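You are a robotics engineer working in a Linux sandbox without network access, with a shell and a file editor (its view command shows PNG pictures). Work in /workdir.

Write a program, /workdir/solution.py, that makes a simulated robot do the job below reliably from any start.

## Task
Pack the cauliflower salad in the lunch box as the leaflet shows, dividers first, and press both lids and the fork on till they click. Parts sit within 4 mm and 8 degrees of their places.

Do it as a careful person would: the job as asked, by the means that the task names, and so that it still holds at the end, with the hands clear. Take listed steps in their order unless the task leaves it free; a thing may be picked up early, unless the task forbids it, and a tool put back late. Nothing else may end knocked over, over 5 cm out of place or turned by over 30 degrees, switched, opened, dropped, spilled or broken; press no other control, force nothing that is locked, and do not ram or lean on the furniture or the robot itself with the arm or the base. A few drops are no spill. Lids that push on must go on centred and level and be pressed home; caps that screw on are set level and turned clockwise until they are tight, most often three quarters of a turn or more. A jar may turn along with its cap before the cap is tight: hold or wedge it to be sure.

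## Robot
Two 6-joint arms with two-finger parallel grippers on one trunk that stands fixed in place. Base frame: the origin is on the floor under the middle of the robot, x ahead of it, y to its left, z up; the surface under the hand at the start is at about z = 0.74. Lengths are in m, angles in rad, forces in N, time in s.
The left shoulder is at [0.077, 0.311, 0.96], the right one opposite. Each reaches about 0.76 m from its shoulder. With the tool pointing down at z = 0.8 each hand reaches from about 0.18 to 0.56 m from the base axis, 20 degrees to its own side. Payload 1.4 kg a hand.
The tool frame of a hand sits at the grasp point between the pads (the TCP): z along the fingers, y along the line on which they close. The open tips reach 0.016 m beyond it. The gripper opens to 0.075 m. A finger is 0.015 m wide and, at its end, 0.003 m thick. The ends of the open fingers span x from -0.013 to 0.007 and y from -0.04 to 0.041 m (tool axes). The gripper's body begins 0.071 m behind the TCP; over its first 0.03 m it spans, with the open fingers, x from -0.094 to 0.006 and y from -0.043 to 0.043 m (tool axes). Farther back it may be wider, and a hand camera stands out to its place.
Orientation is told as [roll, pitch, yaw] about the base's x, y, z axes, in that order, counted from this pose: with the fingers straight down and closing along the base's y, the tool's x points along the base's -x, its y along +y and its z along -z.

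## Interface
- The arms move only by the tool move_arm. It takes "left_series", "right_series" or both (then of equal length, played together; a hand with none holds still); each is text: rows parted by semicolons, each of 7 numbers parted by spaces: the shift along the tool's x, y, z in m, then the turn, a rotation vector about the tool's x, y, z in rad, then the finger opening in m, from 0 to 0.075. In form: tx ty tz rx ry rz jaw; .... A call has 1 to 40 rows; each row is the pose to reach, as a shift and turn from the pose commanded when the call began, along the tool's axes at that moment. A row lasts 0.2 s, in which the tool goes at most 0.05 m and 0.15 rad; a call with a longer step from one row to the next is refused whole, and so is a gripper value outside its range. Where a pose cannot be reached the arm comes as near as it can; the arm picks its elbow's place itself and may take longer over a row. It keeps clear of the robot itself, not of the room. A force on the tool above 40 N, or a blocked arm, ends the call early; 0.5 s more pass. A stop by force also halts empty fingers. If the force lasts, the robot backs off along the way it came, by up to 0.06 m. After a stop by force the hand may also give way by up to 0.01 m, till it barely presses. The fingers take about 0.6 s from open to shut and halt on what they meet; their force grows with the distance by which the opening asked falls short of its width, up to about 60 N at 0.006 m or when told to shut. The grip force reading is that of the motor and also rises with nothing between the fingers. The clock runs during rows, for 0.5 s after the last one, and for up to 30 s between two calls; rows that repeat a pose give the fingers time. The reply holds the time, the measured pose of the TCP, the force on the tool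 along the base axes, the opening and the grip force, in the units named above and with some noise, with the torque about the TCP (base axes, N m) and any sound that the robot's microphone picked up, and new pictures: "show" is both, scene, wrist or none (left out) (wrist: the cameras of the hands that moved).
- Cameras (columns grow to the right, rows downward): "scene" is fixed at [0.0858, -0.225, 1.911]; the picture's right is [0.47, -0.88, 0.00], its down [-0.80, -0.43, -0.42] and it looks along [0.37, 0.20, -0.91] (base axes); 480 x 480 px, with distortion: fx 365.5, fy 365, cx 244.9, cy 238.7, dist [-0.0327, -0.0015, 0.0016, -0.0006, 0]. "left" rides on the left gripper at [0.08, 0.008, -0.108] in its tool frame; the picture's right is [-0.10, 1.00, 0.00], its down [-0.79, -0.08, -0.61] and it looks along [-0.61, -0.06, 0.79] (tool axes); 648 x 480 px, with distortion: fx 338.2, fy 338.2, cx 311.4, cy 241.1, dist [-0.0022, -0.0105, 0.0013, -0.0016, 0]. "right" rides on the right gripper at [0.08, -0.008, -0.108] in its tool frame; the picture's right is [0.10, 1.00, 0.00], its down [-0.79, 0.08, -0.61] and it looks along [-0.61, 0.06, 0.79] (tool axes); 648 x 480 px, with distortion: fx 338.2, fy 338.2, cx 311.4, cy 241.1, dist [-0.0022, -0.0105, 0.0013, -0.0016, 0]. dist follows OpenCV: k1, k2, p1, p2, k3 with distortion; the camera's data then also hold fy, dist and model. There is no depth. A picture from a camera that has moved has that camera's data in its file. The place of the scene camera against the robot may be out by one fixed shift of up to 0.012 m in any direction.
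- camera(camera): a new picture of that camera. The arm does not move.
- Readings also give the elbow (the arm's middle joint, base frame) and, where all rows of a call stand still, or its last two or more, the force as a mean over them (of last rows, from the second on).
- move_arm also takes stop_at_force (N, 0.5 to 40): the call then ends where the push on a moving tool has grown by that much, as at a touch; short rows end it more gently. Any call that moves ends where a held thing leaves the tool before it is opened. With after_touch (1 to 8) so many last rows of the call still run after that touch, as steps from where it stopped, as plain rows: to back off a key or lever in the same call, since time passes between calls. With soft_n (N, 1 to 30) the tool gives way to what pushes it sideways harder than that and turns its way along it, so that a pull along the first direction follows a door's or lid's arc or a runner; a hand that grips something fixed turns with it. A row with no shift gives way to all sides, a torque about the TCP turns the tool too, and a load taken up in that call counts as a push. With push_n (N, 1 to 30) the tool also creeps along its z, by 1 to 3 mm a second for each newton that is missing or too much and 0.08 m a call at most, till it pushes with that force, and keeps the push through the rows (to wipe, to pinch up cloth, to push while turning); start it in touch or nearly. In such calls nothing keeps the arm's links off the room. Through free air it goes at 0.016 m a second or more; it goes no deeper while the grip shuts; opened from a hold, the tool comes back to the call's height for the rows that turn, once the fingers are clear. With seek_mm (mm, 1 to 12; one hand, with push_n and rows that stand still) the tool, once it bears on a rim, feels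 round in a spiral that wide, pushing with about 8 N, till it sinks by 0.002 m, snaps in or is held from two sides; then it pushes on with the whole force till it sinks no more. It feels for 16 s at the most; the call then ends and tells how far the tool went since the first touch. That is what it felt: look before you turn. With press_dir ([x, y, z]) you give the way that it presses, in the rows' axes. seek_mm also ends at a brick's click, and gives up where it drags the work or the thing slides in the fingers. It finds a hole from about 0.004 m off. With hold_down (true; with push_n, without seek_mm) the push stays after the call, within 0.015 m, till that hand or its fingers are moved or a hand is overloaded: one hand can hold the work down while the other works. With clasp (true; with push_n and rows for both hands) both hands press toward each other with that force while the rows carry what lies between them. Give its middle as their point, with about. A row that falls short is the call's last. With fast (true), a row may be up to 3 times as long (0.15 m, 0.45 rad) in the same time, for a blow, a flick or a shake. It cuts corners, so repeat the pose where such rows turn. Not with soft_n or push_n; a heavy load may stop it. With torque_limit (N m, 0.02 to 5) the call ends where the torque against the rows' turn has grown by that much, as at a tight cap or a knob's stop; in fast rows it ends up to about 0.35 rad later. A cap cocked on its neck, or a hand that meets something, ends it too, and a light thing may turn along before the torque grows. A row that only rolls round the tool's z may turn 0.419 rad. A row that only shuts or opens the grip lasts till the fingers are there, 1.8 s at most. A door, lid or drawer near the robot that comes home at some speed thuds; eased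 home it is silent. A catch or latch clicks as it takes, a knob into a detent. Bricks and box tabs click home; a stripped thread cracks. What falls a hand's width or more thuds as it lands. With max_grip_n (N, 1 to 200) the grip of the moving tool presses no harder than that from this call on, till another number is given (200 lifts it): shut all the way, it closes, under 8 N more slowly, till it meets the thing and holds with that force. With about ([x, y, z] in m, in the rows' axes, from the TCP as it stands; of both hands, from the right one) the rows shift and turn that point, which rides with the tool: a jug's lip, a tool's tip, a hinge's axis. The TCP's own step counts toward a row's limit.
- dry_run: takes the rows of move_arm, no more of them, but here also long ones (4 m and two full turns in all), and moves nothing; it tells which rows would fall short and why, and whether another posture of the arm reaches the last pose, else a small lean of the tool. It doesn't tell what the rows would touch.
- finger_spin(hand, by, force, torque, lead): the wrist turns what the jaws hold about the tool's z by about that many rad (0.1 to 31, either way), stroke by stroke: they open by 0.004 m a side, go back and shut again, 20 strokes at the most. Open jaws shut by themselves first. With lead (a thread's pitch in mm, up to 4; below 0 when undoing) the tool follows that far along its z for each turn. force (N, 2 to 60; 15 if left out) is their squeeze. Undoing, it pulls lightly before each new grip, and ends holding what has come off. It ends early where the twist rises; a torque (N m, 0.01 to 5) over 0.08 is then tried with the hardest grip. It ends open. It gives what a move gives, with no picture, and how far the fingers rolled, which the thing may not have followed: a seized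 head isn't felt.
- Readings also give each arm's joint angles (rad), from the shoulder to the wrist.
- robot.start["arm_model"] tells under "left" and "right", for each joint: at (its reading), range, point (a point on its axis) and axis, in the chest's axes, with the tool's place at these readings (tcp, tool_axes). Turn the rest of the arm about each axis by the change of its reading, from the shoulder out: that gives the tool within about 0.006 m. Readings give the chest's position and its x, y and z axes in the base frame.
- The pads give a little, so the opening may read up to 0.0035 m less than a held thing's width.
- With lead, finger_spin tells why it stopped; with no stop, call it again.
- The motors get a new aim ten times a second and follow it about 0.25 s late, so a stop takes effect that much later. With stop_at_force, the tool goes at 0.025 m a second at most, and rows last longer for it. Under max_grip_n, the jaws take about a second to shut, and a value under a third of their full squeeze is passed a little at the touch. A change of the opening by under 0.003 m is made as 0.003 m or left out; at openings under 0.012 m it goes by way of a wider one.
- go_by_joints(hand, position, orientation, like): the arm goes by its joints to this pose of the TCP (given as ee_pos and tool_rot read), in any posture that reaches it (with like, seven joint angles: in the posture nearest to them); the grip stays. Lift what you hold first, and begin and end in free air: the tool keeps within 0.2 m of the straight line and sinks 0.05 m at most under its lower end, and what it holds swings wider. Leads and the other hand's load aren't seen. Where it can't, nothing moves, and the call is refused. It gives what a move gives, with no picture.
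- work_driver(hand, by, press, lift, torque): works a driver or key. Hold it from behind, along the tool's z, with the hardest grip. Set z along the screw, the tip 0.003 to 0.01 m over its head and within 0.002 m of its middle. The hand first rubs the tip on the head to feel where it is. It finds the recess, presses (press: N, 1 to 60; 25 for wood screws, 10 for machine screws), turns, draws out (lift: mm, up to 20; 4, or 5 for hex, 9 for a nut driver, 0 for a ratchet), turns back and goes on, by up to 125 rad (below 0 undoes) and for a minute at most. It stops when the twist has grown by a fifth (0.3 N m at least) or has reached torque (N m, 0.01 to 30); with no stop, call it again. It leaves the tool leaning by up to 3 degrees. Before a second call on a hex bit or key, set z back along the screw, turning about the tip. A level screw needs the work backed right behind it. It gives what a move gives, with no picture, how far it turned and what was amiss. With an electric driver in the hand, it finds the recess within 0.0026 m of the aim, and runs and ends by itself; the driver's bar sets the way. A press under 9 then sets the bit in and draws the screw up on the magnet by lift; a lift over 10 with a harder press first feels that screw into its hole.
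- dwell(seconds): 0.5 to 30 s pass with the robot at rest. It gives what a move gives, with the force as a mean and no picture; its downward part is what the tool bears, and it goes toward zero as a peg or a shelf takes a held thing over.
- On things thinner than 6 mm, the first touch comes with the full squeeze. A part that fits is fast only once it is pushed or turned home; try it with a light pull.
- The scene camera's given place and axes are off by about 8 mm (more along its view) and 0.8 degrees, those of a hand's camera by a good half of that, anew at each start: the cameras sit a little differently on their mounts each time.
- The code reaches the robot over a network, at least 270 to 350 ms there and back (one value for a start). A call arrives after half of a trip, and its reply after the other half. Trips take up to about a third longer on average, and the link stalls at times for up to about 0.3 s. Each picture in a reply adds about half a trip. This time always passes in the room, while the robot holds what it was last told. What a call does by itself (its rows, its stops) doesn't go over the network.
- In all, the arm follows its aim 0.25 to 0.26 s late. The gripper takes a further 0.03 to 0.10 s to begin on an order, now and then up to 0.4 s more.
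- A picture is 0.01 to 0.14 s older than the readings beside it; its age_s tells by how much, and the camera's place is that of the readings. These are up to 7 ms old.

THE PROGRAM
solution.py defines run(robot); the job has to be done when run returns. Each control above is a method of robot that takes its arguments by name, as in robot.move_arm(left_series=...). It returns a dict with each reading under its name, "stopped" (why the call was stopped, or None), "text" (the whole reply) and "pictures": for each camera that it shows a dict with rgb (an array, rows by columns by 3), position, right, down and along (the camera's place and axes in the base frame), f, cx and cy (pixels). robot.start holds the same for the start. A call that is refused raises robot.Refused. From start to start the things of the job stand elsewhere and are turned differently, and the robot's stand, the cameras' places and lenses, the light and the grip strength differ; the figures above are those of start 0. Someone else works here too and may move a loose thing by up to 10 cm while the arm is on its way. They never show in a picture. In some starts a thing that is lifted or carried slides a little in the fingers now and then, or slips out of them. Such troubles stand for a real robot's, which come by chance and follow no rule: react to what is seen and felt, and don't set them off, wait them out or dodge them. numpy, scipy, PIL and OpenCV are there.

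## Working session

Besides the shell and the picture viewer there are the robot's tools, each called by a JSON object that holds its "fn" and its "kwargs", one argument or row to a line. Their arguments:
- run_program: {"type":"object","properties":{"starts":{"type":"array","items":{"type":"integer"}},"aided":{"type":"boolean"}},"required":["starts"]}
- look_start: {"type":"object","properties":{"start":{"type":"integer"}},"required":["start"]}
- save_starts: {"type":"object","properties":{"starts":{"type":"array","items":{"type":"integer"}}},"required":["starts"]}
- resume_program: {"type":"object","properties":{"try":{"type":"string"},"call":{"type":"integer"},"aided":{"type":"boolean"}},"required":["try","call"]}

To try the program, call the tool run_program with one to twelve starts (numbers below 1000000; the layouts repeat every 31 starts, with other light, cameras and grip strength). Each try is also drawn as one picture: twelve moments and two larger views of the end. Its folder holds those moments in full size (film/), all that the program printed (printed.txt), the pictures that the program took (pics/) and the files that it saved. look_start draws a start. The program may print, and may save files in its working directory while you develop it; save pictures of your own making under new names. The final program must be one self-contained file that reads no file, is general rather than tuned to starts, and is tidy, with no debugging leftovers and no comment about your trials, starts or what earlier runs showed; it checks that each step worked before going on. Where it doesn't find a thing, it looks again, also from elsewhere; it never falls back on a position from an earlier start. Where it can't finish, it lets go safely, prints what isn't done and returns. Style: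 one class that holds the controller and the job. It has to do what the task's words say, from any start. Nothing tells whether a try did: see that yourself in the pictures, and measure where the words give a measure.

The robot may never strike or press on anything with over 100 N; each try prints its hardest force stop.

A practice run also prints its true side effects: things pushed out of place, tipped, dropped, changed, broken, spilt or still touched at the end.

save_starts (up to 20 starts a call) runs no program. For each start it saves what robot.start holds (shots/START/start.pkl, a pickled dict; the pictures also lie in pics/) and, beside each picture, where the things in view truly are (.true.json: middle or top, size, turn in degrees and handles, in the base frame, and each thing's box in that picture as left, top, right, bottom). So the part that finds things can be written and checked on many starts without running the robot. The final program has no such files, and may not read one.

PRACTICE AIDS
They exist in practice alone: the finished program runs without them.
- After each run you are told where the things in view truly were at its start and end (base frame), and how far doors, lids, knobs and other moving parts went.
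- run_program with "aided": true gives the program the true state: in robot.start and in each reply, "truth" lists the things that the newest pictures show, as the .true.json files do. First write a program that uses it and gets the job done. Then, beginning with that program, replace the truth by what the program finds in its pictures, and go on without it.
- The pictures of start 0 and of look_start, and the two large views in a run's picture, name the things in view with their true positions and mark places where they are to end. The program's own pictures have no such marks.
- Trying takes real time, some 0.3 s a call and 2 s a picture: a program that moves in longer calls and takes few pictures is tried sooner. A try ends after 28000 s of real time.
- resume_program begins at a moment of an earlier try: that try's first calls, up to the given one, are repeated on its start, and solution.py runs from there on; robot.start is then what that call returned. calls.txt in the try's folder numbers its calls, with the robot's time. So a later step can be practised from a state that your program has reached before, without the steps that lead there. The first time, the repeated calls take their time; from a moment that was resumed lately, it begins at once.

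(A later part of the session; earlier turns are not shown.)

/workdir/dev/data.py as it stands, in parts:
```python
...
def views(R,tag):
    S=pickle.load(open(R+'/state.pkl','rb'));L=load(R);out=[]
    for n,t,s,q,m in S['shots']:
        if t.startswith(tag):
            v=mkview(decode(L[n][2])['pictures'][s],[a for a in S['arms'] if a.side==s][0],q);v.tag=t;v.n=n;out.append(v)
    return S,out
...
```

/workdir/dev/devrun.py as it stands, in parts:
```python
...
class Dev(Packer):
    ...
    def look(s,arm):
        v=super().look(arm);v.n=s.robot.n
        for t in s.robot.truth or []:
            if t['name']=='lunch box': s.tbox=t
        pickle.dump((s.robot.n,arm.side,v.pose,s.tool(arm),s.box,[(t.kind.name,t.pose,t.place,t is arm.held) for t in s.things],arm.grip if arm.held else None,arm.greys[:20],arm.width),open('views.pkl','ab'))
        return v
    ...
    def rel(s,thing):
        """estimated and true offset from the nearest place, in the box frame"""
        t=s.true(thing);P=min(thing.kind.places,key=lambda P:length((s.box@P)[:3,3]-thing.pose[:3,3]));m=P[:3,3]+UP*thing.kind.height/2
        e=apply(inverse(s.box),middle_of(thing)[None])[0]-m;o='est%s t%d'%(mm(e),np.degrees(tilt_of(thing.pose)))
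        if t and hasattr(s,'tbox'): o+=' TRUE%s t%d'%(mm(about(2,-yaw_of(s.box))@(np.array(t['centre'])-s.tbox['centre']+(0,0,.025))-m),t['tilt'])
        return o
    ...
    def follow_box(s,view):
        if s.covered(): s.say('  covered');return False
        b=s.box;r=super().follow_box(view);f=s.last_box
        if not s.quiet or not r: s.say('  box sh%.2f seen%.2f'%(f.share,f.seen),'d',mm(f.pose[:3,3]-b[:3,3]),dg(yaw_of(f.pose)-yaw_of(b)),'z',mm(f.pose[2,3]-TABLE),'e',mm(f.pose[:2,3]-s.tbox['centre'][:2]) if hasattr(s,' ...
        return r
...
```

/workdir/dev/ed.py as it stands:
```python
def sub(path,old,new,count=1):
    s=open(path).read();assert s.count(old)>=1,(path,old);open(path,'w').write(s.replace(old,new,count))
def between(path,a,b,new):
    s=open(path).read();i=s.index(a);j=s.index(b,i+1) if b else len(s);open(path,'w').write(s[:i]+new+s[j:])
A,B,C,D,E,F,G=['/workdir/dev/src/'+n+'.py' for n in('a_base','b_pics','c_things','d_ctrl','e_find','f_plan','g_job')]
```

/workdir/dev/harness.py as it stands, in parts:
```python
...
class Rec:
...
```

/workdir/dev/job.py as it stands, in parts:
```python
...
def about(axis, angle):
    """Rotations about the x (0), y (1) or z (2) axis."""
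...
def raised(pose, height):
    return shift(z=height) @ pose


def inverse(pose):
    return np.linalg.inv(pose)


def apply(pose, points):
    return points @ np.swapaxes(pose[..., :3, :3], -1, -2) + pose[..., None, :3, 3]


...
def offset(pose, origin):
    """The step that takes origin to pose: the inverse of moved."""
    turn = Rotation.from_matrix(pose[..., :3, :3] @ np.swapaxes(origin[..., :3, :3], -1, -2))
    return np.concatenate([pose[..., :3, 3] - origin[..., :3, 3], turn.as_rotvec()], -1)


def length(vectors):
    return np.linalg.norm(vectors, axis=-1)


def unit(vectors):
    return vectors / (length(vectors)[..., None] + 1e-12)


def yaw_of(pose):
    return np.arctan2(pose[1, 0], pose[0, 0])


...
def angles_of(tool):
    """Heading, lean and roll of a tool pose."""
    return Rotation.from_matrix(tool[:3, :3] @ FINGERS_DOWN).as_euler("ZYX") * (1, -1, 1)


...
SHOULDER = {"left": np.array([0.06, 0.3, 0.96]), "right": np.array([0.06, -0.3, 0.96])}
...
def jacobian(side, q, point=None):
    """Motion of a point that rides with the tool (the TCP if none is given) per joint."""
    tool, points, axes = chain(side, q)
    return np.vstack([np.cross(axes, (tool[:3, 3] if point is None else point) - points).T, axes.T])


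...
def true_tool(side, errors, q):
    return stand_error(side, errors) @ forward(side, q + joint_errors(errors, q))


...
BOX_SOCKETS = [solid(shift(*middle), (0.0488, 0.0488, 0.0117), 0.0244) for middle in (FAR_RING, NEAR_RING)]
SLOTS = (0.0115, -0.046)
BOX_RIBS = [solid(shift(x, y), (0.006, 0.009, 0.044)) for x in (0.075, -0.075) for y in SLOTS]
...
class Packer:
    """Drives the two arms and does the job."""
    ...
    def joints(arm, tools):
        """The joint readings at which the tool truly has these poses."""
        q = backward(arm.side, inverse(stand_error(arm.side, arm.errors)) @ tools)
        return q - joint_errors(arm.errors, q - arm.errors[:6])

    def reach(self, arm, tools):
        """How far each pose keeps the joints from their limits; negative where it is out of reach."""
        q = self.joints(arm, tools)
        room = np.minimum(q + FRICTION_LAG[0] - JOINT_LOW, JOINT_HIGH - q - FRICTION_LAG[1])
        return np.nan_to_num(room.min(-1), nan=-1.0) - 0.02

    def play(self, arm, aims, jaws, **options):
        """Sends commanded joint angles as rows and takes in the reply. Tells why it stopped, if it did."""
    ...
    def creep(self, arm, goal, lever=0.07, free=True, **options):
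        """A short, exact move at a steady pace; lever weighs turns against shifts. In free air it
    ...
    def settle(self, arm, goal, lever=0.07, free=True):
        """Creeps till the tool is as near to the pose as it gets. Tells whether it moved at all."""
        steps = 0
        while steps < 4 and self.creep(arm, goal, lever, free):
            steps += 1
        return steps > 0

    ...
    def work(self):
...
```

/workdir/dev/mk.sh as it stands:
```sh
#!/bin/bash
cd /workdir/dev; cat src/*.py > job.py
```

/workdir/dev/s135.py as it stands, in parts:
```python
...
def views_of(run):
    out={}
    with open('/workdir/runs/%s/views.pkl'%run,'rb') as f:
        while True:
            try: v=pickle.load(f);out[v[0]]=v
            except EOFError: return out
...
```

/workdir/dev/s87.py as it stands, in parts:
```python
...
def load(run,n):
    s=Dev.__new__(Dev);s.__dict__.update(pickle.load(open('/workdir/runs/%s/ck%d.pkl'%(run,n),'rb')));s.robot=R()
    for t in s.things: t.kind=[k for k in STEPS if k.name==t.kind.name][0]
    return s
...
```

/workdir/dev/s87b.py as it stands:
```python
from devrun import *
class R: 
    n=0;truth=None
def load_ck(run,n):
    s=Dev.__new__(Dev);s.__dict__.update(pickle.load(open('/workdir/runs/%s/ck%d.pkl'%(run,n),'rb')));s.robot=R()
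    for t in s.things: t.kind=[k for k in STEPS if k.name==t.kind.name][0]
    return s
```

View /workdir/dev/a.png

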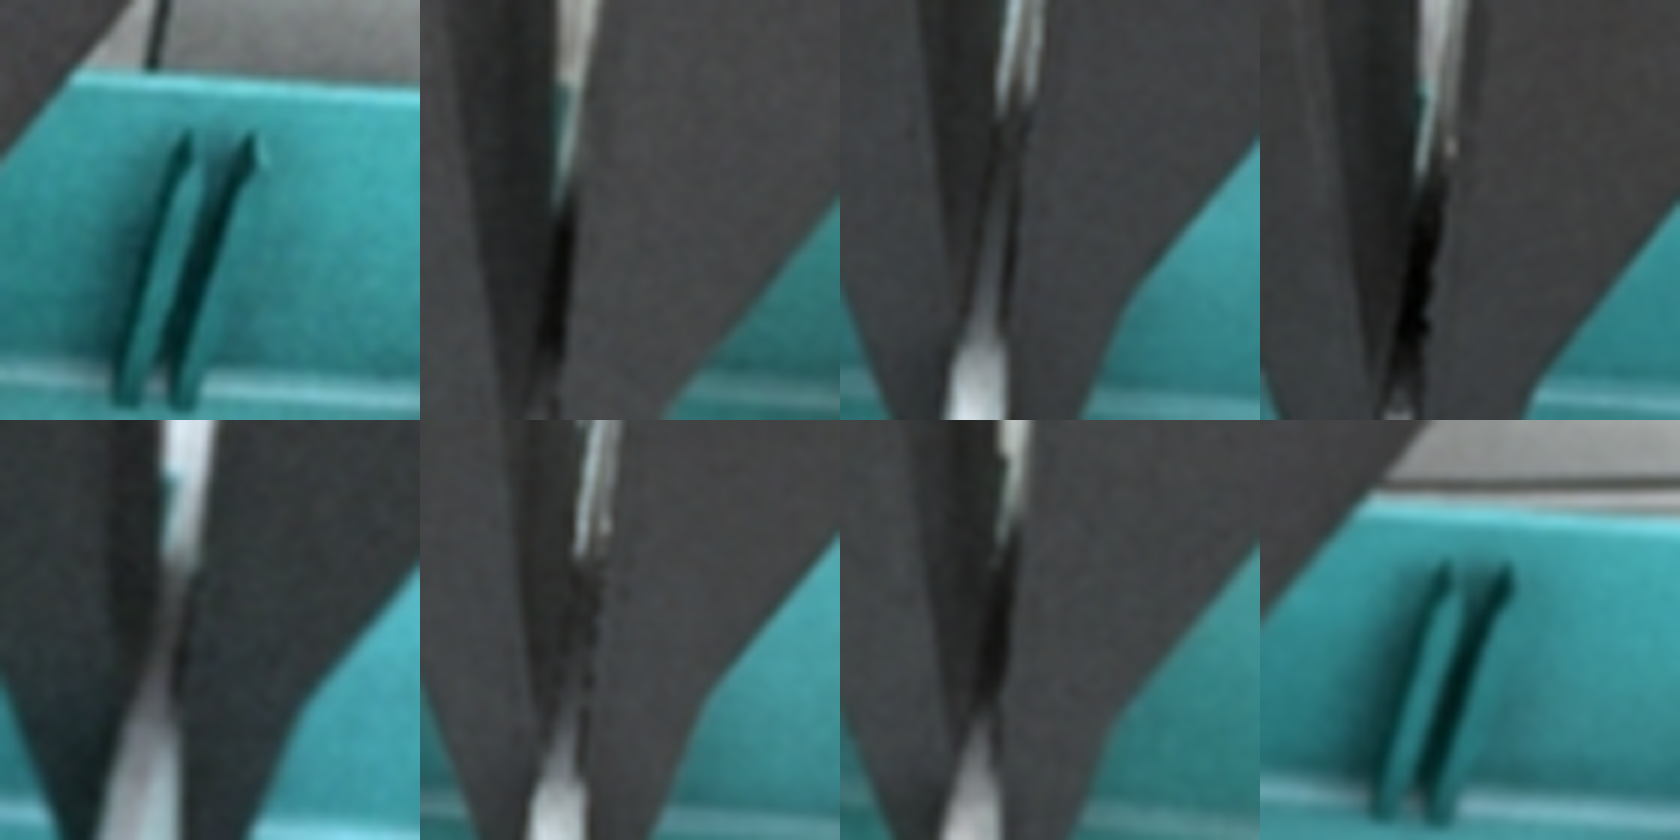

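```bash
cd /workdir/dev; cat > s142.py <<'E'
from s135 import *
import re
seat=[[],[]];rows=[]
for d in sorted(glob.glob('/workdir/runs/0[345]*_start*')):
    run=os.path.basename(d)
    if not os.path.exists(d+'/views.pkl') or not os.path.exists(d+'/log.pkl'): continue
    V=views_of(run);L=load(d)
    if L[0][2]['time']>1: continue
    E=[];S=[[],[]];ns=sorted(V)
    for n,m in zip(ns,ns[1:]+ns[-1:]):
        _,side,pose,tool,box,things,grip,greys,width=V[n];T=L[n][2].get('truth') or []
        b=[t for t in T if t['name']=='lunch box']
        if not b or box is None: continue
        key='turned' if 'turned' in b[0] else 'yaw';yaw=np.radians(b[0][key]+90)
        for t in T:
            if t['name']!='divider': continue
            p=about(2,-yaw_of(box))@(np.array(t['centre'])-b[0]['centre']);i=int(p[1]<-.017)
            if abs(p[0])>.01 or abs(p[1]-SLOTS[i])>.008: continue
            if t['centre'][2]<.767: S[i].append(p[1]-SLOTS[i])
            elif grip is not None and width<.004 and .8<t['centre'][2]<.84 and V[m][6] is not None:
                P=inverse(V[m][4])@tool@inverse(V[m][6]);c=apply(P,np.array([[0,0,.022]]))[0]
                E.append([(p[0]-c[0])*1e3,(p[1]-c[1])*1e3,((t[key]-b[0][key]-90-np.degrees(yaw_of(P)))+90)%180-90,np.degrees(angles_of(tool)[1]),side=='left',np.degrees(np.arcsin(P[1,2]))])
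    for i in(0,1):
        if S[i]: seat[i].append(np.mean(S[i]))
    if len(E)>=3: print(run,len(E),'true-est x y yaw, lean, left, roll',np.round(np.median(E,0),1))
print([(len(s),np.mean(s)*1e3) for s in seat])
E
OMP_NUM_THREADS=1 python s142.py | cut -c1-110
```

```text
031_start38 6 true-est x y yaw, lean, left, roll [ 0.2  0.6  0.  37.4  0.  -0.1]
033_start39 3 true-est x y yaw, lean, left, roll [-0.2 -0.5 -0.4  7.2  0.  -0.3]
033_start40 5 true-est x y yaw, lean, left, roll [ 0.4  0.2  0.1 -0.4  0.  -0.3]
034_start33 5 true-est x y yaw, lean, left, roll [ 1.5  0.3 -0.1 23.2  0.  -0.6]
034_start40 3 true-est x y yaw, lean, left, roll [ 1.1  0.8 -0.  -0.3  0.  -0.2]
035_start42 12 true-est x y yaw, lean, left, roll [ 0.3 -0.3  0.1 -8.   0.   0. ]
035_start67 4 true-est x y yaw, lean, left, roll [-0.2 -0.2  0.2 -0.6  0.   0.1]
035_start69 3 true-est x y yaw, lean, left, roll [-0.4 -0.2  0.  29.2  0.  -0.1]
038_start100 16 true-est x y yaw, lean, left, roll [ 0.8  0.5  0.  37.8  0.   0. ]
038_start65 22 true-est x y yaw, lean, left, roll [ 0.  -0.3  0.2 -1.4  0.  -0.1]
038_start66 3 true-est x y yaw, lean, left, roll [ 0.2 -0.1  0.  -1.6  0.  -0.1]
038_start68 5 true-est x y yaw, lean, left, roll [ 0.4 -0.3  0.2  8.4  0.  -0.2]
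039_start12 4 true-est x y yaw, lean, left, roll [-0.4  0.2  0.  26.1  0.  -0.2]
039_start13 3 true-est x y yaw, lean, left, roll [-0.3  0.8  0.  -0.1  0.  -0.1]
039_start14 5 true-est x y yaw, lean, left, roll [-0.4  0.4 -0.  14.9  0.  -0.4]
039_start16 35 true-est x y yaw, lean, left, roll [-0.4  0.6 -0.  30.1  0.   0. ]
046_start109 5 true-est x y yaw, lean, left, roll [-0.7  0.8  0.2 30.   0.  -0.2]
046_start131 6 true-est x y yaw, lean, left, roll [ 0.   0.7  0.  32.8  0.  -0.1]
049_start162 49 true-est x y yaw, lean, left, roll [ 0.8  0.2 -0.3 31.   0.  -0. ]
049_start165 3 true-est x y yaw, lean, left, roll [-0.5 -0.1  0.1 14.1  0.  -0.2]
049_start167 3 true-est x y yaw, lean, left, roll [ 1.1  0.4 -0.2 29.4  0.  -0.1]
049_start171 14 true-est x y yaw, lean, left, roll [-0.1  1.2  0.2 33.   0.  -0.1]
050_start100 61 true-est x y yaw, lean, left, roll [ 0.6  0.6  0.1 36.8  0.   0.1]
050_start16 42 true-est x y yaw, lean, left, roll [-0.9  0.7  0.2 30.9  0.   0. ]
050_start162 61 true-est x y yaw, lean, left, roll [-0.5  0.8  0.1 36.6  0.   0.1]
050_start193 29 true-est x y yaw, lean, left, roll [ 0.8  0.5 -0.1 36.4  0.   0.1]
050_start202 55 true-est x y yaw, lean, left, roll [ 0.2  0.9  0.1 29.7  0.   0.1]
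050_start47 63 true-est x y yaw, lean, left, roll [-0.6  0.6  0.  29.6  0.   0. ]
[(40, np.float64(-0.28150022072030495)), (39, np.float64(0.20701391025959776))]
```

```bash
cd /workdir/dev; cp -r src src_bak18; cat > e_.py <<'E'
from ed import *
sub(C,"SLOTS = (0.0115, -0.046)","SLOTS = (0.01125, -0.04575)")
E
python e_.py; ./mk.sh; cat > sol_offer.py <<'E'
import sys; sys.path.insert(0,'/workdir/dev')
from devrun import *
class Over(Exception): pass
class Offer(Dev):
    def say(s,*a): print(s.robot.n,*a,file=open('offers.txt','a'))
    def check_grip(s,arm,view): return Packer.check_grip(s,arm,view)
    def arc(s,arm,tool,rise):
        q=s.joints(arm,tool);q[1]+=rise/jacobian(arm.side,q)[2,1]
        return true_tool(arm.side,arm.errors,q)
    def set_down(s,arm,target,variant,index):
        thing,kind=arm.held,arm.held.kind
        lever=length(apply(inverse(arm.grip),kind.edges)).max()
        for k in range(18):
            name='FGH'[k%3]
            entry=lambda: raised(s.seat(kind,index)@variant@arm.grip,.043)
            s.creep(arm,s.arc(arm,entry(),.014),lever)
            for _ in range(3):
                view=s.look(arm);s.check_grip(arm,view);s.follow_box(view)
                wanted=s.arc(arm,entry(),np.clip(s.tool(arm)[2,3]-entry()[2,3],.01,.022))
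                miss=length((apply(thing.pose,kind.edges)-apply(wanted@inverse(arm.grip),kind.edges))[:,:2]).mean()
                if miss<.001 or not s.settle(arm,wanted,lever): break
            goal=s.seat(kind,index)@variant@arm.grip;rad=unit((goal[:3,3]-SHOULDER[arm.side])*(1,1,0))
            e0=offset(s.arc(arm,s.tool(arm),entry()[2,3]-s.tool(arm)[2,3]),entry());z0=s.tool(arm)[2,3]-goal[2,3];r0=s.rel(thing);q0=arm.q.copy()
            end=arm.q.copy();end[1]+=(.033-z0)/jacobian(arm.side,arm.q)[2,1]
            if name in 'FH': arm_aim=arm.q+arm.lag.mean(0)
            else: arm_aim=arm.q+np.clip(arm.aim-arm.q,*(0.8*arm.lag))
            count=int((end-arm.q)[1]/(.007 if name=='H' else .014))+1
            aims=[arm_aim.copy() for _ in range(count+3)]
            for i,a in enumerate(aims): a[1]=arm.q[1]+arm.lag[1,1]+(end-arm.q)[1]*min(i/count,1)
            s.play(arm,aims,arm.jaw)
            e=offset(s.tool(arm),goal)
            s.say('OFFER',name,'OK' if e[2]<.0372 else 'NO','el%.2f'%arm.q[2],'from %.1f/%.1f p%.1f@%d'%(e0[:3]@rad*1e3,np.cross(rad,e0[:3])[2]*1e3,np.degrees(e0[4]),z0*1e3),'to %.1f@%d'%(e[:3]@rad*1e3,e[2]*1e3),'dq',np.round((arm.q-q0)*1e3).tolist(),r0.split(' t')[-1],'Fz',arm.force.round(0)[2])
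            tool=s.tool(arm)
            s.creep(arm,s.arc(arm,tool,.07-e[2]),lever,free=False)
            if not arm.held or s.reach(arm,goal)<0.0: break
        raise Over
def run(robot):
    s=Offer(Rec(robot))
    try: s.work()
    except Over: s.say('END')
E
cp sol_offer.py ../solution.py
```

```text
(no output)
```

{"fn": "run_program", "kwargs": {
  "starts": [162,202,47,65],
  "aided": true
}}

```text
start 162: the program ran to its end; ended at 469 s after 218 calls; force stops 0; side effects: lunch divider is still touched; picture: runs/051_start162/film.png
truly, at the start (base frame, m): lunch box middle [0.553, 0.072, 0.765], turned -90.0 degrees; divider middle [0.412, -0.215, 0.767], turned -103.0 degrees; divider middle [0.455, -0.224, 0.767], turned -103.0 degrees; raw floret middle [0.522, 0.484, 0.765], turned -90.0 degrees; raw floret middle [0.704, 0.39, 0.765], turned 101.0 degrees; raw floret middle [0.673, 0.483, 0.765], turned 4.0 degrees; raw floret middle [0.442, 0.569, 0.757], turned 85.0 degrees; raw floret middle [0.591, 0.583, 0.757], turned -68.0 degrees; raw floret middle [0.48, 0.232, 0.757], turned -24.0 degrees; cucumber chunk middle [0.497, 0.418, 0.76], turned -10.0 degrees; cucumber chunk middle [0.462, 0.502, 0.752], turned 157.0 degrees; cucumber chunk middle [0.593, 0.255, 0.752], turned -61.0 degrees; sweet corn cup middle [0.402, 0.234, 0.759], turned 11.0 degrees; dressing pot middle [0.423, 0.397, 0.758], turned 93.0 degrees; dressing pot lid middle [0.362, 0.516, 0.746], turned -149.0 degrees; lunch box lid middle [0.642, -0.276, 0.754], turned -89.0 degrees
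truly, at the end (base frame, m): lunch box middle [0.55, 0.068, 0.765], turned -90.0 degrees; divider middle [0.412, -0.215, 0.767], turned -103.0 degrees; divider middle [0.554, 0.084, 0.83], turned -180.0 degrees; raw floret middle [0.522, 0.484, 0.765], turned -90.0 degrees; raw floret middle [0.704, 0.39, 0.765], turned 101.0 degrees; raw floret middle [0.673, 0.483, 0.765], turned 4.0 degrees; raw floret middle [0.442, 0.569, 0.757], turned 85.0 degrees; raw floret middle [0.591, 0.583, 0.757], turned -68.0 degrees; raw floret middle [0.48, 0.232, 0.757], turned -24.0 degrees; cucumber chunk middle [0.497, 0.418, 0.76], turned -10.0 degrees; cucumber chunk middle [0.462, 0.502, 0.752], turned 157.0 degrees; cucumber chunk middle [0.593, 0.255, 0.752], turned -61.0 degrees; sweet corn cup middle [0.402, 0.234, 0.759], turned 11.0 degrees; dressing pot middle [0.423, 0.397, 0.758], turned 93.0 degrees; dressing pot lid middle [0.362, 0.516, 0.746], turned -149.0 degrees; lunch box lid middle [0.642, -0.276, 0.754], turned -89.0 degrees

start 202: the program ran to its end; ended at 407 s after 169 calls; force stops 0; side effects: lunch divider is still touched; picture: runs/051_start202/film.png
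truly, at the start (base frame, m): lunch box middle [0.583, -0.034, 0.765], turned -87.0 degrees; divider middle [0.477, -0.309, 0.767], turned -78.0 degrees; divider middle [0.52, -0.3, 0.767], turned -78.0 degrees; raw floret middle [0.494, 0.479, 0.757], turned -144.0 degrees; raw floret middle [0.708, 0.232, 0.765], turned -12.0 degrees; raw floret middle [0.724, 0.383, 0.765], turned 4.0 degrees; raw floret middle [0.437, 0.086, 0.757], turned 60.0 degrees; raw floret middle [0.648, 0.307, 0.765], turned 98.0 degrees; raw floret middle [0.552, 0.294, 0.765], turned 163.0 degrees; cucumber chunk middle [0.57, 0.134, 0.752], turned -22.0 degrees; cucumber chunk middle [0.515, 0.409, 0.756], turned 178.0 degrees; cucumber chunk middle [0.653, 0.129, 0.752], turned -10.0 degrees; sweet corn cup middle [0.486, 0.182, 0.759], turned -87.0 degrees; dressing pot middle [0.446, 0.262, 0.758], turned 18.0 degrees; dressing pot lid middle [0.44, 0.386, 0.746], turned 124.0 degrees; lunch box lid middle [0.673, -0.415, 0.754], turned -89.0 degrees
truly, at the end (base frame, m): lunch box middle [0.577, -0.036, 0.765], turned -87.0 degrees; divider middle [0.477, -0.309, 0.767], turned -77.0 degrees; divider middle [0.582, -0.022, 0.833], turned 3.0 degrees; raw floret middle [0.494, 0.479, 0.757], turned -144.0 degrees; raw floret middle [0.708, 0.232, 0.765], turned -12.0 degrees; raw floret middle [0.724, 0.383, 0.765], turned 4.0 degrees; raw floret middle [0.437, 0.086, 0.757], turned 60.0 degrees; raw floret middle [0.648, 0.307, 0.765], turned 98.0 degrees; raw floret middle [0.552, 0.294, 0.765], turned 163.0 degrees; cucumber chunk middle [0.57, 0.134, 0.752], turned -22.0 degrees; cucumber chunk middle [0.515, 0.409, 0.756], turned 178.0 degrees; cucumber chunk middle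 [0.653, 0.129, 0.752], turned -10.0 degrees; sweet corn cup middle [0.486, 0.182, 0.759], turned -87.0 degrees; dressing pot middle [0.446, 0.262, 0.758], turned 18.0 degrees; dressing pot lid middle [0.44, 0.386, 0.746], turned 124.0 degrees; lunch box lid middle [0.673, -0.415, 0.754], turned -89.0 degrees

start 47: the program ran to its end; ended at 427 s after 169 calls; force stops 0; side effects: lunch divider is still touched; picture: runs/051_start47/film.png
truly, at the start (base frame, m): lunch box middle [0.583, -0.034, 0.765], turned -87.0 degrees; divider middle [0.477, -0.309, 0.767], turned -78.0 degrees; divider middle [0.52, -0.3, 0.767], turned -78.0 degrees; raw floret middle [0.494, 0.479, 0.757], turned -144.0 degrees; raw floret middle [0.708, 0.232, 0.765], turned -12.0 degrees; raw floret middle [0.724, 0.383, 0.765], turned 4.0 degrees; raw floret middle [0.437, 0.086, 0.757], turned 60.0 degrees; raw floret middle [0.648, 0.307, 0.765], turned 98.0 degrees; raw floret middle [0.552, 0.294, 0.765], turned 163.0 degrees; cucumber chunk middle [0.57, 0.134, 0.752], turned -22.0 degrees; cucumber chunk middle [0.515, 0.409, 0.756], turned 178.0 degrees; cucumber chunk middle [0.653, 0.129, 0.752], turned -10.0 degrees; sweet corn cup middle [0.486, 0.182, 0.759], turned -87.0 degrees; dressing pot middle [0.446, 0.262, 0.758], turned 18.0 degrees; dressing pot lid middle [0.44, 0.386, 0.746], turned 124.0 degrees; lunch box lid middle [0.673, -0.415, 0.754], turned -89.0 degrees
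truly, at the end (base frame, m): lunch box middle [0.58, -0.034, 0.765], turned -87.0 degrees; divider middle [0.477, -0.309, 0.767], turned -78.0 degrees; divider middle [0.586, -0.018, 0.839], turned 3.0 degrees; raw floret middle [0.494, 0.479, 0.757], turned -144.0 degrees; raw floret middle [0.708, 0.232, 0.765], turned -12.0 degrees; raw floret middle [0.724, 0.383, 0.765], turned 4.0 degrees; raw floret middle [0.437, 0.086, 0.757], turned 60.0 degrees; raw floret middle [0.648, 0.307, 0.765], turned 98.0 degrees; raw floret middle [0.552, 0.294, 0.765], turned 163.0 degrees; cucumber chunk middle [0.57, 0.134, 0.752], turned -22.0 degrees; cucumber chunk middle [0.515, 0.409, 0.756], turned 178.0 degrees; cucumber chunk middle [0.653, 0.129, 0.752], turned -10.0 degrees; sweet corn cup middle [0.486, 0.182, 0.759], turned -87.0 degrees; dressing pot middle [0.446, 0.262, 0.758], turned 18.0 degrees; dressing pot lid middle [0.44, 0.386, 0.746], turned 124.0 degrees; lunch box lid middle [0.673, -0.415, 0.754], turned -89.0 degrees

start 65: the program ran to its end; ended at 445 s after 185 calls; force stops 0; side effects: lunch divider is still touched; picture: runs/051_start65/film.png
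truly, at the start (base frame, m): lunch box middle [0.439, -0.107, 0.765], turned -96.0 degrees; divider middle [0.311, -0.358, 0.767], turned -91.0 degrees; divider middle [0.355, -0.358, 0.767], turned -91.0 degrees; raw floret middle [0.422, 0.333, 0.765], turned -90.0 degrees; raw floret middle [0.476, 0.169, 0.765], turned 92.0 degrees; raw floret middle [0.574, 0.333, 0.765], turned 4.0 degrees; raw floret middle [0.595, 0.216, 0.765], turned 97.0 degrees; raw floret middle [0.498, 0.257, 0.765], turned 98.0 degrees; raw floret middle [0.48, 0.073, 0.757], turned -132.0 degrees; cucumber chunk middle [0.297, 0.024, 0.752], turned -170.0 degrees; cucumber chunk middle [0.329, 0.419, 0.752], turned -144.0 degrees; cucumber chunk middle [0.545, 0.421, 0.752], turned -3.0 degrees; sweet corn cup middle [0.309, 0.114, 0.759], turned -125.0 degrees; dressing pot middle [0.318, 0.207, 0.758], turned -103.0 degrees; dressing pot lid middle [0.319, 0.282, 0.746], turned 93.0 degrees; lunch box lid middle [0.522, -0.444, 0.754], turned -92.0 degrees
truly, at the end (base frame, m): lunch box middle [0.424, -0.114, 0.765], turned -97.0 degrees; divider middle [0.311, -0.358, 0.767], turned -91.0 degrees; divider middle [0.435, -0.097, 0.84], turned 173.0 degrees; raw floret middle [0.422, 0.333, 0.765], turned -90.0 degrees; raw floret middle [0.476, 0.169, 0.765], turned 92.0 degrees; raw floret middle [0.574, 0.333, 0.765], turned 4.0 degrees; raw floret middle [0.595, 0.216, 0.765], turned 97.0 degrees; raw floret middle [0.498, 0.257, 0.765], turned 98.0 degrees; raw floret middle [0.48, 0.073, 0.757], turned -132.0 degrees; cucumber chunk middle [0.297, 0.024, 0.752], turned -170.0 degrees; cucumber chunk middle [0.329, 0.419, 0.752], turned -144.0 degrees; cucumber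 chunk middle [0.545, 0.421, 0.752], turned -3.0 degrees; sweet corn cup middle [0.309, 0.114, 0.759], turned -125.0 degrees; dressing pot middle [0.318, 0.207, 0.758], turned -103.0 degrees; dressing pot lid middle [0.319, 0.282, 0.746], turned 93.0 degrees; lunch box lid middle [0.522, -0.444, 0.754], turned -92.0 degrees
```

```bash
cd /workdir/runs; for d in 051_*; do echo $d; grep OFFER $d/offers.txt | sed 's/OFFER //; s/\.0,/,/g; s/\.0\]/]/'; done
```

```text
051_start162
95 F OK el-0.70 from 0.2/-0.8 p0.3@60 to -1.8@35 dq [0, 44, 1, -1, 0, 0] 2 Fz 1.0
99 G NO el-0.66 from 0.5/-0.6 p-0.2@50 to 0.2@41 dq [0, 14, 6, -6, 0, 0] 1 Fz 3.0
108 H OK el-0.70 from 0.0/-0.2 p0.3@59 to -3.2@36 dq [0, 34, 12, -3, 0, 0] 1 Fz 1.0
112 F OK el-0.71 from 0.5/0.2 p0.2@54 to -2.3@30 dq [0, 43, -1, -1, 0, 0] 1 Fz 0.0
116 G NO el-0.66 from 0.3/0.4 p-0.3@51 to -2.4@37 dq [0, 16, 16, -8, 0, 0] 1 Fz 2.0
120 H OK el-0.69 from -0.7/-0.1 p0.2@58 to -2.1@36 dq [0, 39, -1, 0, 0, 0] 1 Fz 2.0
124 F OK el-0.69 from -0.3/-0.1 p0.2@55 to -3.8@30 dq [0, 41, 6, -4, 0, 0] 1 Fz 0.0
128 G OK el-0.69 from 0.7/0.7 p0.3@58 to -3.7@27 dq [0, 52, 8, -5, 0, 0] 1 Fz 0.0
135 H OK el-0.67 from 0.6/-0.2 p-0.1@52 to -3.0@28 dq [0, 39, 7, -6, 0, 0] 1 Fz 0.0
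150 F OK el-0.67 from 0.7/0.8 p-0.1@52 to -2.2@35 dq [0, 27, 5, 0, 0, 0] 1 Fz 2.0
162 G OK el-0.68 from 0.6/-0.0 p0.1@56 to -3.8@27 dq [0, 50, 3, 0, 1, 0] 1 Fz 0.0
171 H OK el-0.66 from -0.5/0.7 p-0.0@54 to -3.7@32 dq [0, 38, 3, -0, 0, 0] 1 Fz 1.0
177 F OK el-0.66 from 0.2/0.8 p-0.1@58 to -2.2@32 dq [0, 45, 3, -5, 0, 0] 1 Fz 1.0
184 G OK el-0.65 from -0.6/0.6 p-0.1@52 to -3.9@31 dq [0, 39, 1, 0, 0, 0] 1 Fz 0.0
188 H OK el-0.66 from 0.6/0.9 p0.0@49 to -1.6@33 dq [0, 30, -1, 0, 0, 0] 0 Fz 1.0
202 F OK el-0.68 from 0.9/0.4 p-0.0@56 to -2.1@30 dq [0, 45, 3, -4, 0, 0] 1 Fz 1.0
211 G OK el-0.65 from 0.5/0.7 p-0.6@55 to -3.0@31 dq [0, 40, 4, -1, 0, 0] 1 Fz 1.0
217 H OK el-0.67 from 0.1/0.8 p-0.4@53 to -2.1@31 dq [0, 42, -3, 0, 0, 0] 1 Fz 1.0
051_start202
95 F NO el-0.73 from -0.4/-0.0 p0.2@61 to -1.3@37 dq [0, 42, -2, 0, 0, 0] 2 Fz 2.0
99 G OK el-0.73 from 0.7/-0.7 p0.1@62 to -0.7@36 dq [0, 50, -5, 3, 0, 0] 2 Fz 1.0
103 H OK el-0.73 from 0.7/-0.6 p-0.0@63 to -0.9@36 dq [0, 48, -1, 1, 0, 0] 2 Fz 2.0
107 F OK el-0.70 from -1.0/-0.8 p-0.1@59 to -2.3@34 dq [0, 48, -7, 3, 0, 0] 2 Fz 2.0
111 G OK el-0.71 from 0.3/-0.6 p-0.0@55 to -2.0@31 dq [0, 47, -8, 4, 0, 0] 1 Fz -0.0
115 H NO el-0.68 from 0.5/-0.3 p-0.1@61 to -0.4@37 dq [0, 44, -3, 0, 0, 0] 2 Fz 2.0
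119 F OK el-0.68 from 0.6/-0.6 p-0.2@57 to -1.3@35 dq [0, 38, -1, 1, 0, 0] 2 Fz 2.0
123 G OK el-0.68 from 0.5/-0.6 p-0.3@57 to -1.1@37 dq [0, 36, 1, 0, 0, 0] 2 Fz 2.0
127 H OK el-0.69 from 0.5/-0.4 p-0.3@62 to -2.2@28 dq [0, 65, -8, 3, 0, 0] 2 Fz 1.0
131 F OK el-0.69 from -0.2/-0.2 p-0.1@53 to -2.1@35 dq [0, 33, -1, 0, 0, 0] 1 Fz 2.0
135 G OK el-0.69 from 0.7/-0.4 p-0.1@57 to -1.4@34 dq [0, 43, -3, 2, 0, 0] 2 Fz 1.0
144 H OK el-0.68 from -0.7/-0.2 p-0.1@63 to -2.5@35 dq [0, 52, -2, 2, 0, 0] 2 Fz 2.0
148 F OK el-0.69 from 0.4/-0.5 p-0.1@58 to -2.3@33 dq [0, 45, 2, 0, 0, 0] 2 Fz 1.0
152 G OK el-0.69 from 0.7/-0.2 p-0.1@59 to -1.3@34 dq [0, 46, -2, 1, 0, 0] 2 Fz 1.0
156 H OK el-0.70 from -0.3/-0.1 p-0.0@55 to -2.6@32 dq [0, 44, -4, 1, 0, 0] 1 Fz 1.0
160 F OK el-0.70 from 0.7/-0.0 p-0.1@57 to -1.2@35 dq [0, 41, -1, 1, 0, 0] 1 Fz 1.0
164 G OK el-0.69 from 0.7/-0.0 p-0.1@59 to -1.3@36 dq [0, 40, 2, 0, 0, 0] 2 Fz 2.0
168 H OK el-0.66 from -0.2/0.1 p-0.5@58 to -1.0@36 dq [0, 43, -9, 4, 0, 0] 2 Fz 2.0
051_start47
93 F NO el-0.71 from 0.1/0.5 p0.0@59 to -0.6@38 dq [0, 40, -3, 0, 0, 0] 2 Fz 2.0
97 G OK el-0.68 from 0.2/-0.1 p-0.0@58 to -2.8@31 dq [0, 43, 12, -10, 0, 0] 2 Fz 2.0
101 H OK el-0.69 from 0.5/-0.1 p-0.1@57 to -2.1@33 dq [0, 43, 1, 0, 0, 0] 2 Fz 1.0
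105 F OK el-0.69 from 0.7/-0.3 p-0.2@60 to -1.8@33 dq [0, 51, -4, 4, 0, 0] 2 Fz 1.0
109 G OK el-0.69 from 0.9/-0.4 p-0.2@54 to -2.1@30 dq [0, 43, -1, 0, 0, 0] 1 Fz 1.0
113 H OK el-0.69 from 0.7/-0.2 p-0.2@60 to -1.9@31 dq [0, 54, -5, 3, 0, 0] 2 Fz 1.0
117 F OK el-0.70 from 0.8/-0.2 p-0.2@53 to -2.2@28 dq [0, 50, -8, 3, 0, 0] 1 Fz 0.0
128 G OK el-0.72 from -0.1/0.0 p0.3@59 to -1.7@32 dq [0, 52, -4, -2, 0, 0] 1 Fz 2.0
132 H OK el-0.72 from 0.2/0.0 p0.1@56 to -1.8@34 dq [0, 43, -5, 4, 0, 0] 1 Fz 2.0
136 F NO el-0.72 from 0.5/-0.3 p0.1@56 to -1.1@39 dq [0, 26, 5, 0, 0, 0] 1 Fz 2.0
140 G OK el-0.73 from 0.4/-0.2 p0.1@60 to -1.5@33 dq [0, 49, -2, 0, 0, 0] 2 Fz 1.0
144 H NO el-0.70 from -0.2/-0.1 p-0.2@60 to -0.4@39 dq [0, 40, -5, 1, 0, 0] 2 Fz 2.0
148 F NO el-0.69 from 0.3/-0.4 p-0.2@64 to -0.9@37 dq [0, 49, -1, 1, 0, 0] 2 Fz 2.0
152 G OK el-0.70 from 0.3/-0.5 p-0.3@57 to -1.8@36 dq [0, 37, 1, 1, 0, 0] 2 Fz 2.0
156 H OK el-0.71 from 0.0/-0.5 p-0.1@59 to -1.8@35 dq [0, 44, -0, 0, 0, 0] 2 Fz 2.0
160 F OK el-0.71 from 0.4/-0.5 p-0.2@56 to -1.9@34 dq [0, 40, -2, 2, 0, 0] 1 Fz 1.0
164 G OK el-0.72 from 0.5/-0.3 p-0.2@58 to -1.3@37 dq [0, 37, 2, 0, 0, 0] 2 Fz 1.0
168 H OK el-0.71 from 0.4/-0.3 p-0.2@63 to -1.7@35 dq [0, 50, 1, 1, 0, 0] 2 Fz 2.0
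051_start65
89 F OK el-0.28 from -0.3/-0.1 p-0.0@58 to -2.7@36 dq [0, 56, -0, 0, 0, 0] 1 Fz 1.0
93 G OK el-0.28 from 0.9/0.1 p0.1@59 to -2.1@34 dq [0, 62, 2, -1, 0, 0] 1 Fz 2.0
97 H OK el-0.26 from 0.9/0.4 p-0.5@56 to -2.5@33 dq [0, 57, 1, 0, 0, 0] 1 Fz 1.0
104 F OK el-0.26 from 0.8/0.5 p-0.4@54 to -2.7@33 dq [0, 52, 1, 0, 0, 0] 1 Fz 1.0
110 G OK el-0.26 from 0.0/0.5 p-0.2@55 to -2.2@34 dq [0, 51, 3, -5, 0, 0] 1 Fz 1.0
114 H OK el-0.27 from 0.3/0.4 p-0.2@58 to -2.5@34 dq [0, 59, 1, -2, 0, 0] 1 Fz 2.0
120 F OK el-0.27 from 0.2/0.3 p0.0@53 to -3.1@33 dq [0, 50, 1, 0, 0, 0] 1 Fz 1.0
126 G OK el-0.25 from 0.5/0.4 p-0.4@57 to -3.2@31 dq [0, 65, 4, -5, 0, 0] 1 Fz 2.0
130 H OK el-0.25 from -0.5/0.9 p-0.0@55 to -3.7@33 dq [0, 54, 2, -3, 0, 0] 1 Fz 2.0
138 F OK el-0.25 from 0.8/0.6 p0.0@55 to -3.2@31 dq [0, 61, 1, -2, 0, 0] 1 Fz 1.0
142 G OK el-0.25 from 0.8/0.8 p0.2@55 to -2.5@34 dq [0, 54, 1, 0, 0, 0] 1 Fz 1.0
150 H OK el-0.23 from -0.4/0.1 p0.2@56 to -3.8@35 dq [0, 53, 2, -0, 0, 0] 1 Fz 1.0
156 F OK el-0.20 from -0.6/0.4 p-0.2@58 to -5.2@31 dq [0, 68, 2, 0, 0, 0] 1 Fz 1.0
164 G OK el-0.20 from 0.8/0.5 p0.0@54 to -2.7@34 dq [0, 51, 2, 0, 0, 0] 1 Fz 1.0
168 H OK el-0.20 from 1.2/-0.1 p0.3@56 to -2.8@33 dq [0, 60, 2, 0, 0, 0] 1 Fz 1.0
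174 F OK el-0.18 from 0.3/0.2 p-0.3@55 to -3.3@33 dq [0, 55, 1, 0, 0, 0] 1 Fz 1.0
180 G OK el-0.18 from 0.2/0.4 p0.1@54 to -2.6@35 dq [0, 48, 1, 0, 0, 0] 1 Fz 1.0
184 H OK el-0.18 from 1.1/-0.4 p0.3@59 to -2.7@32 dq [0, 71, 0, 0, 0, 0] 1 Fz 0.0
```

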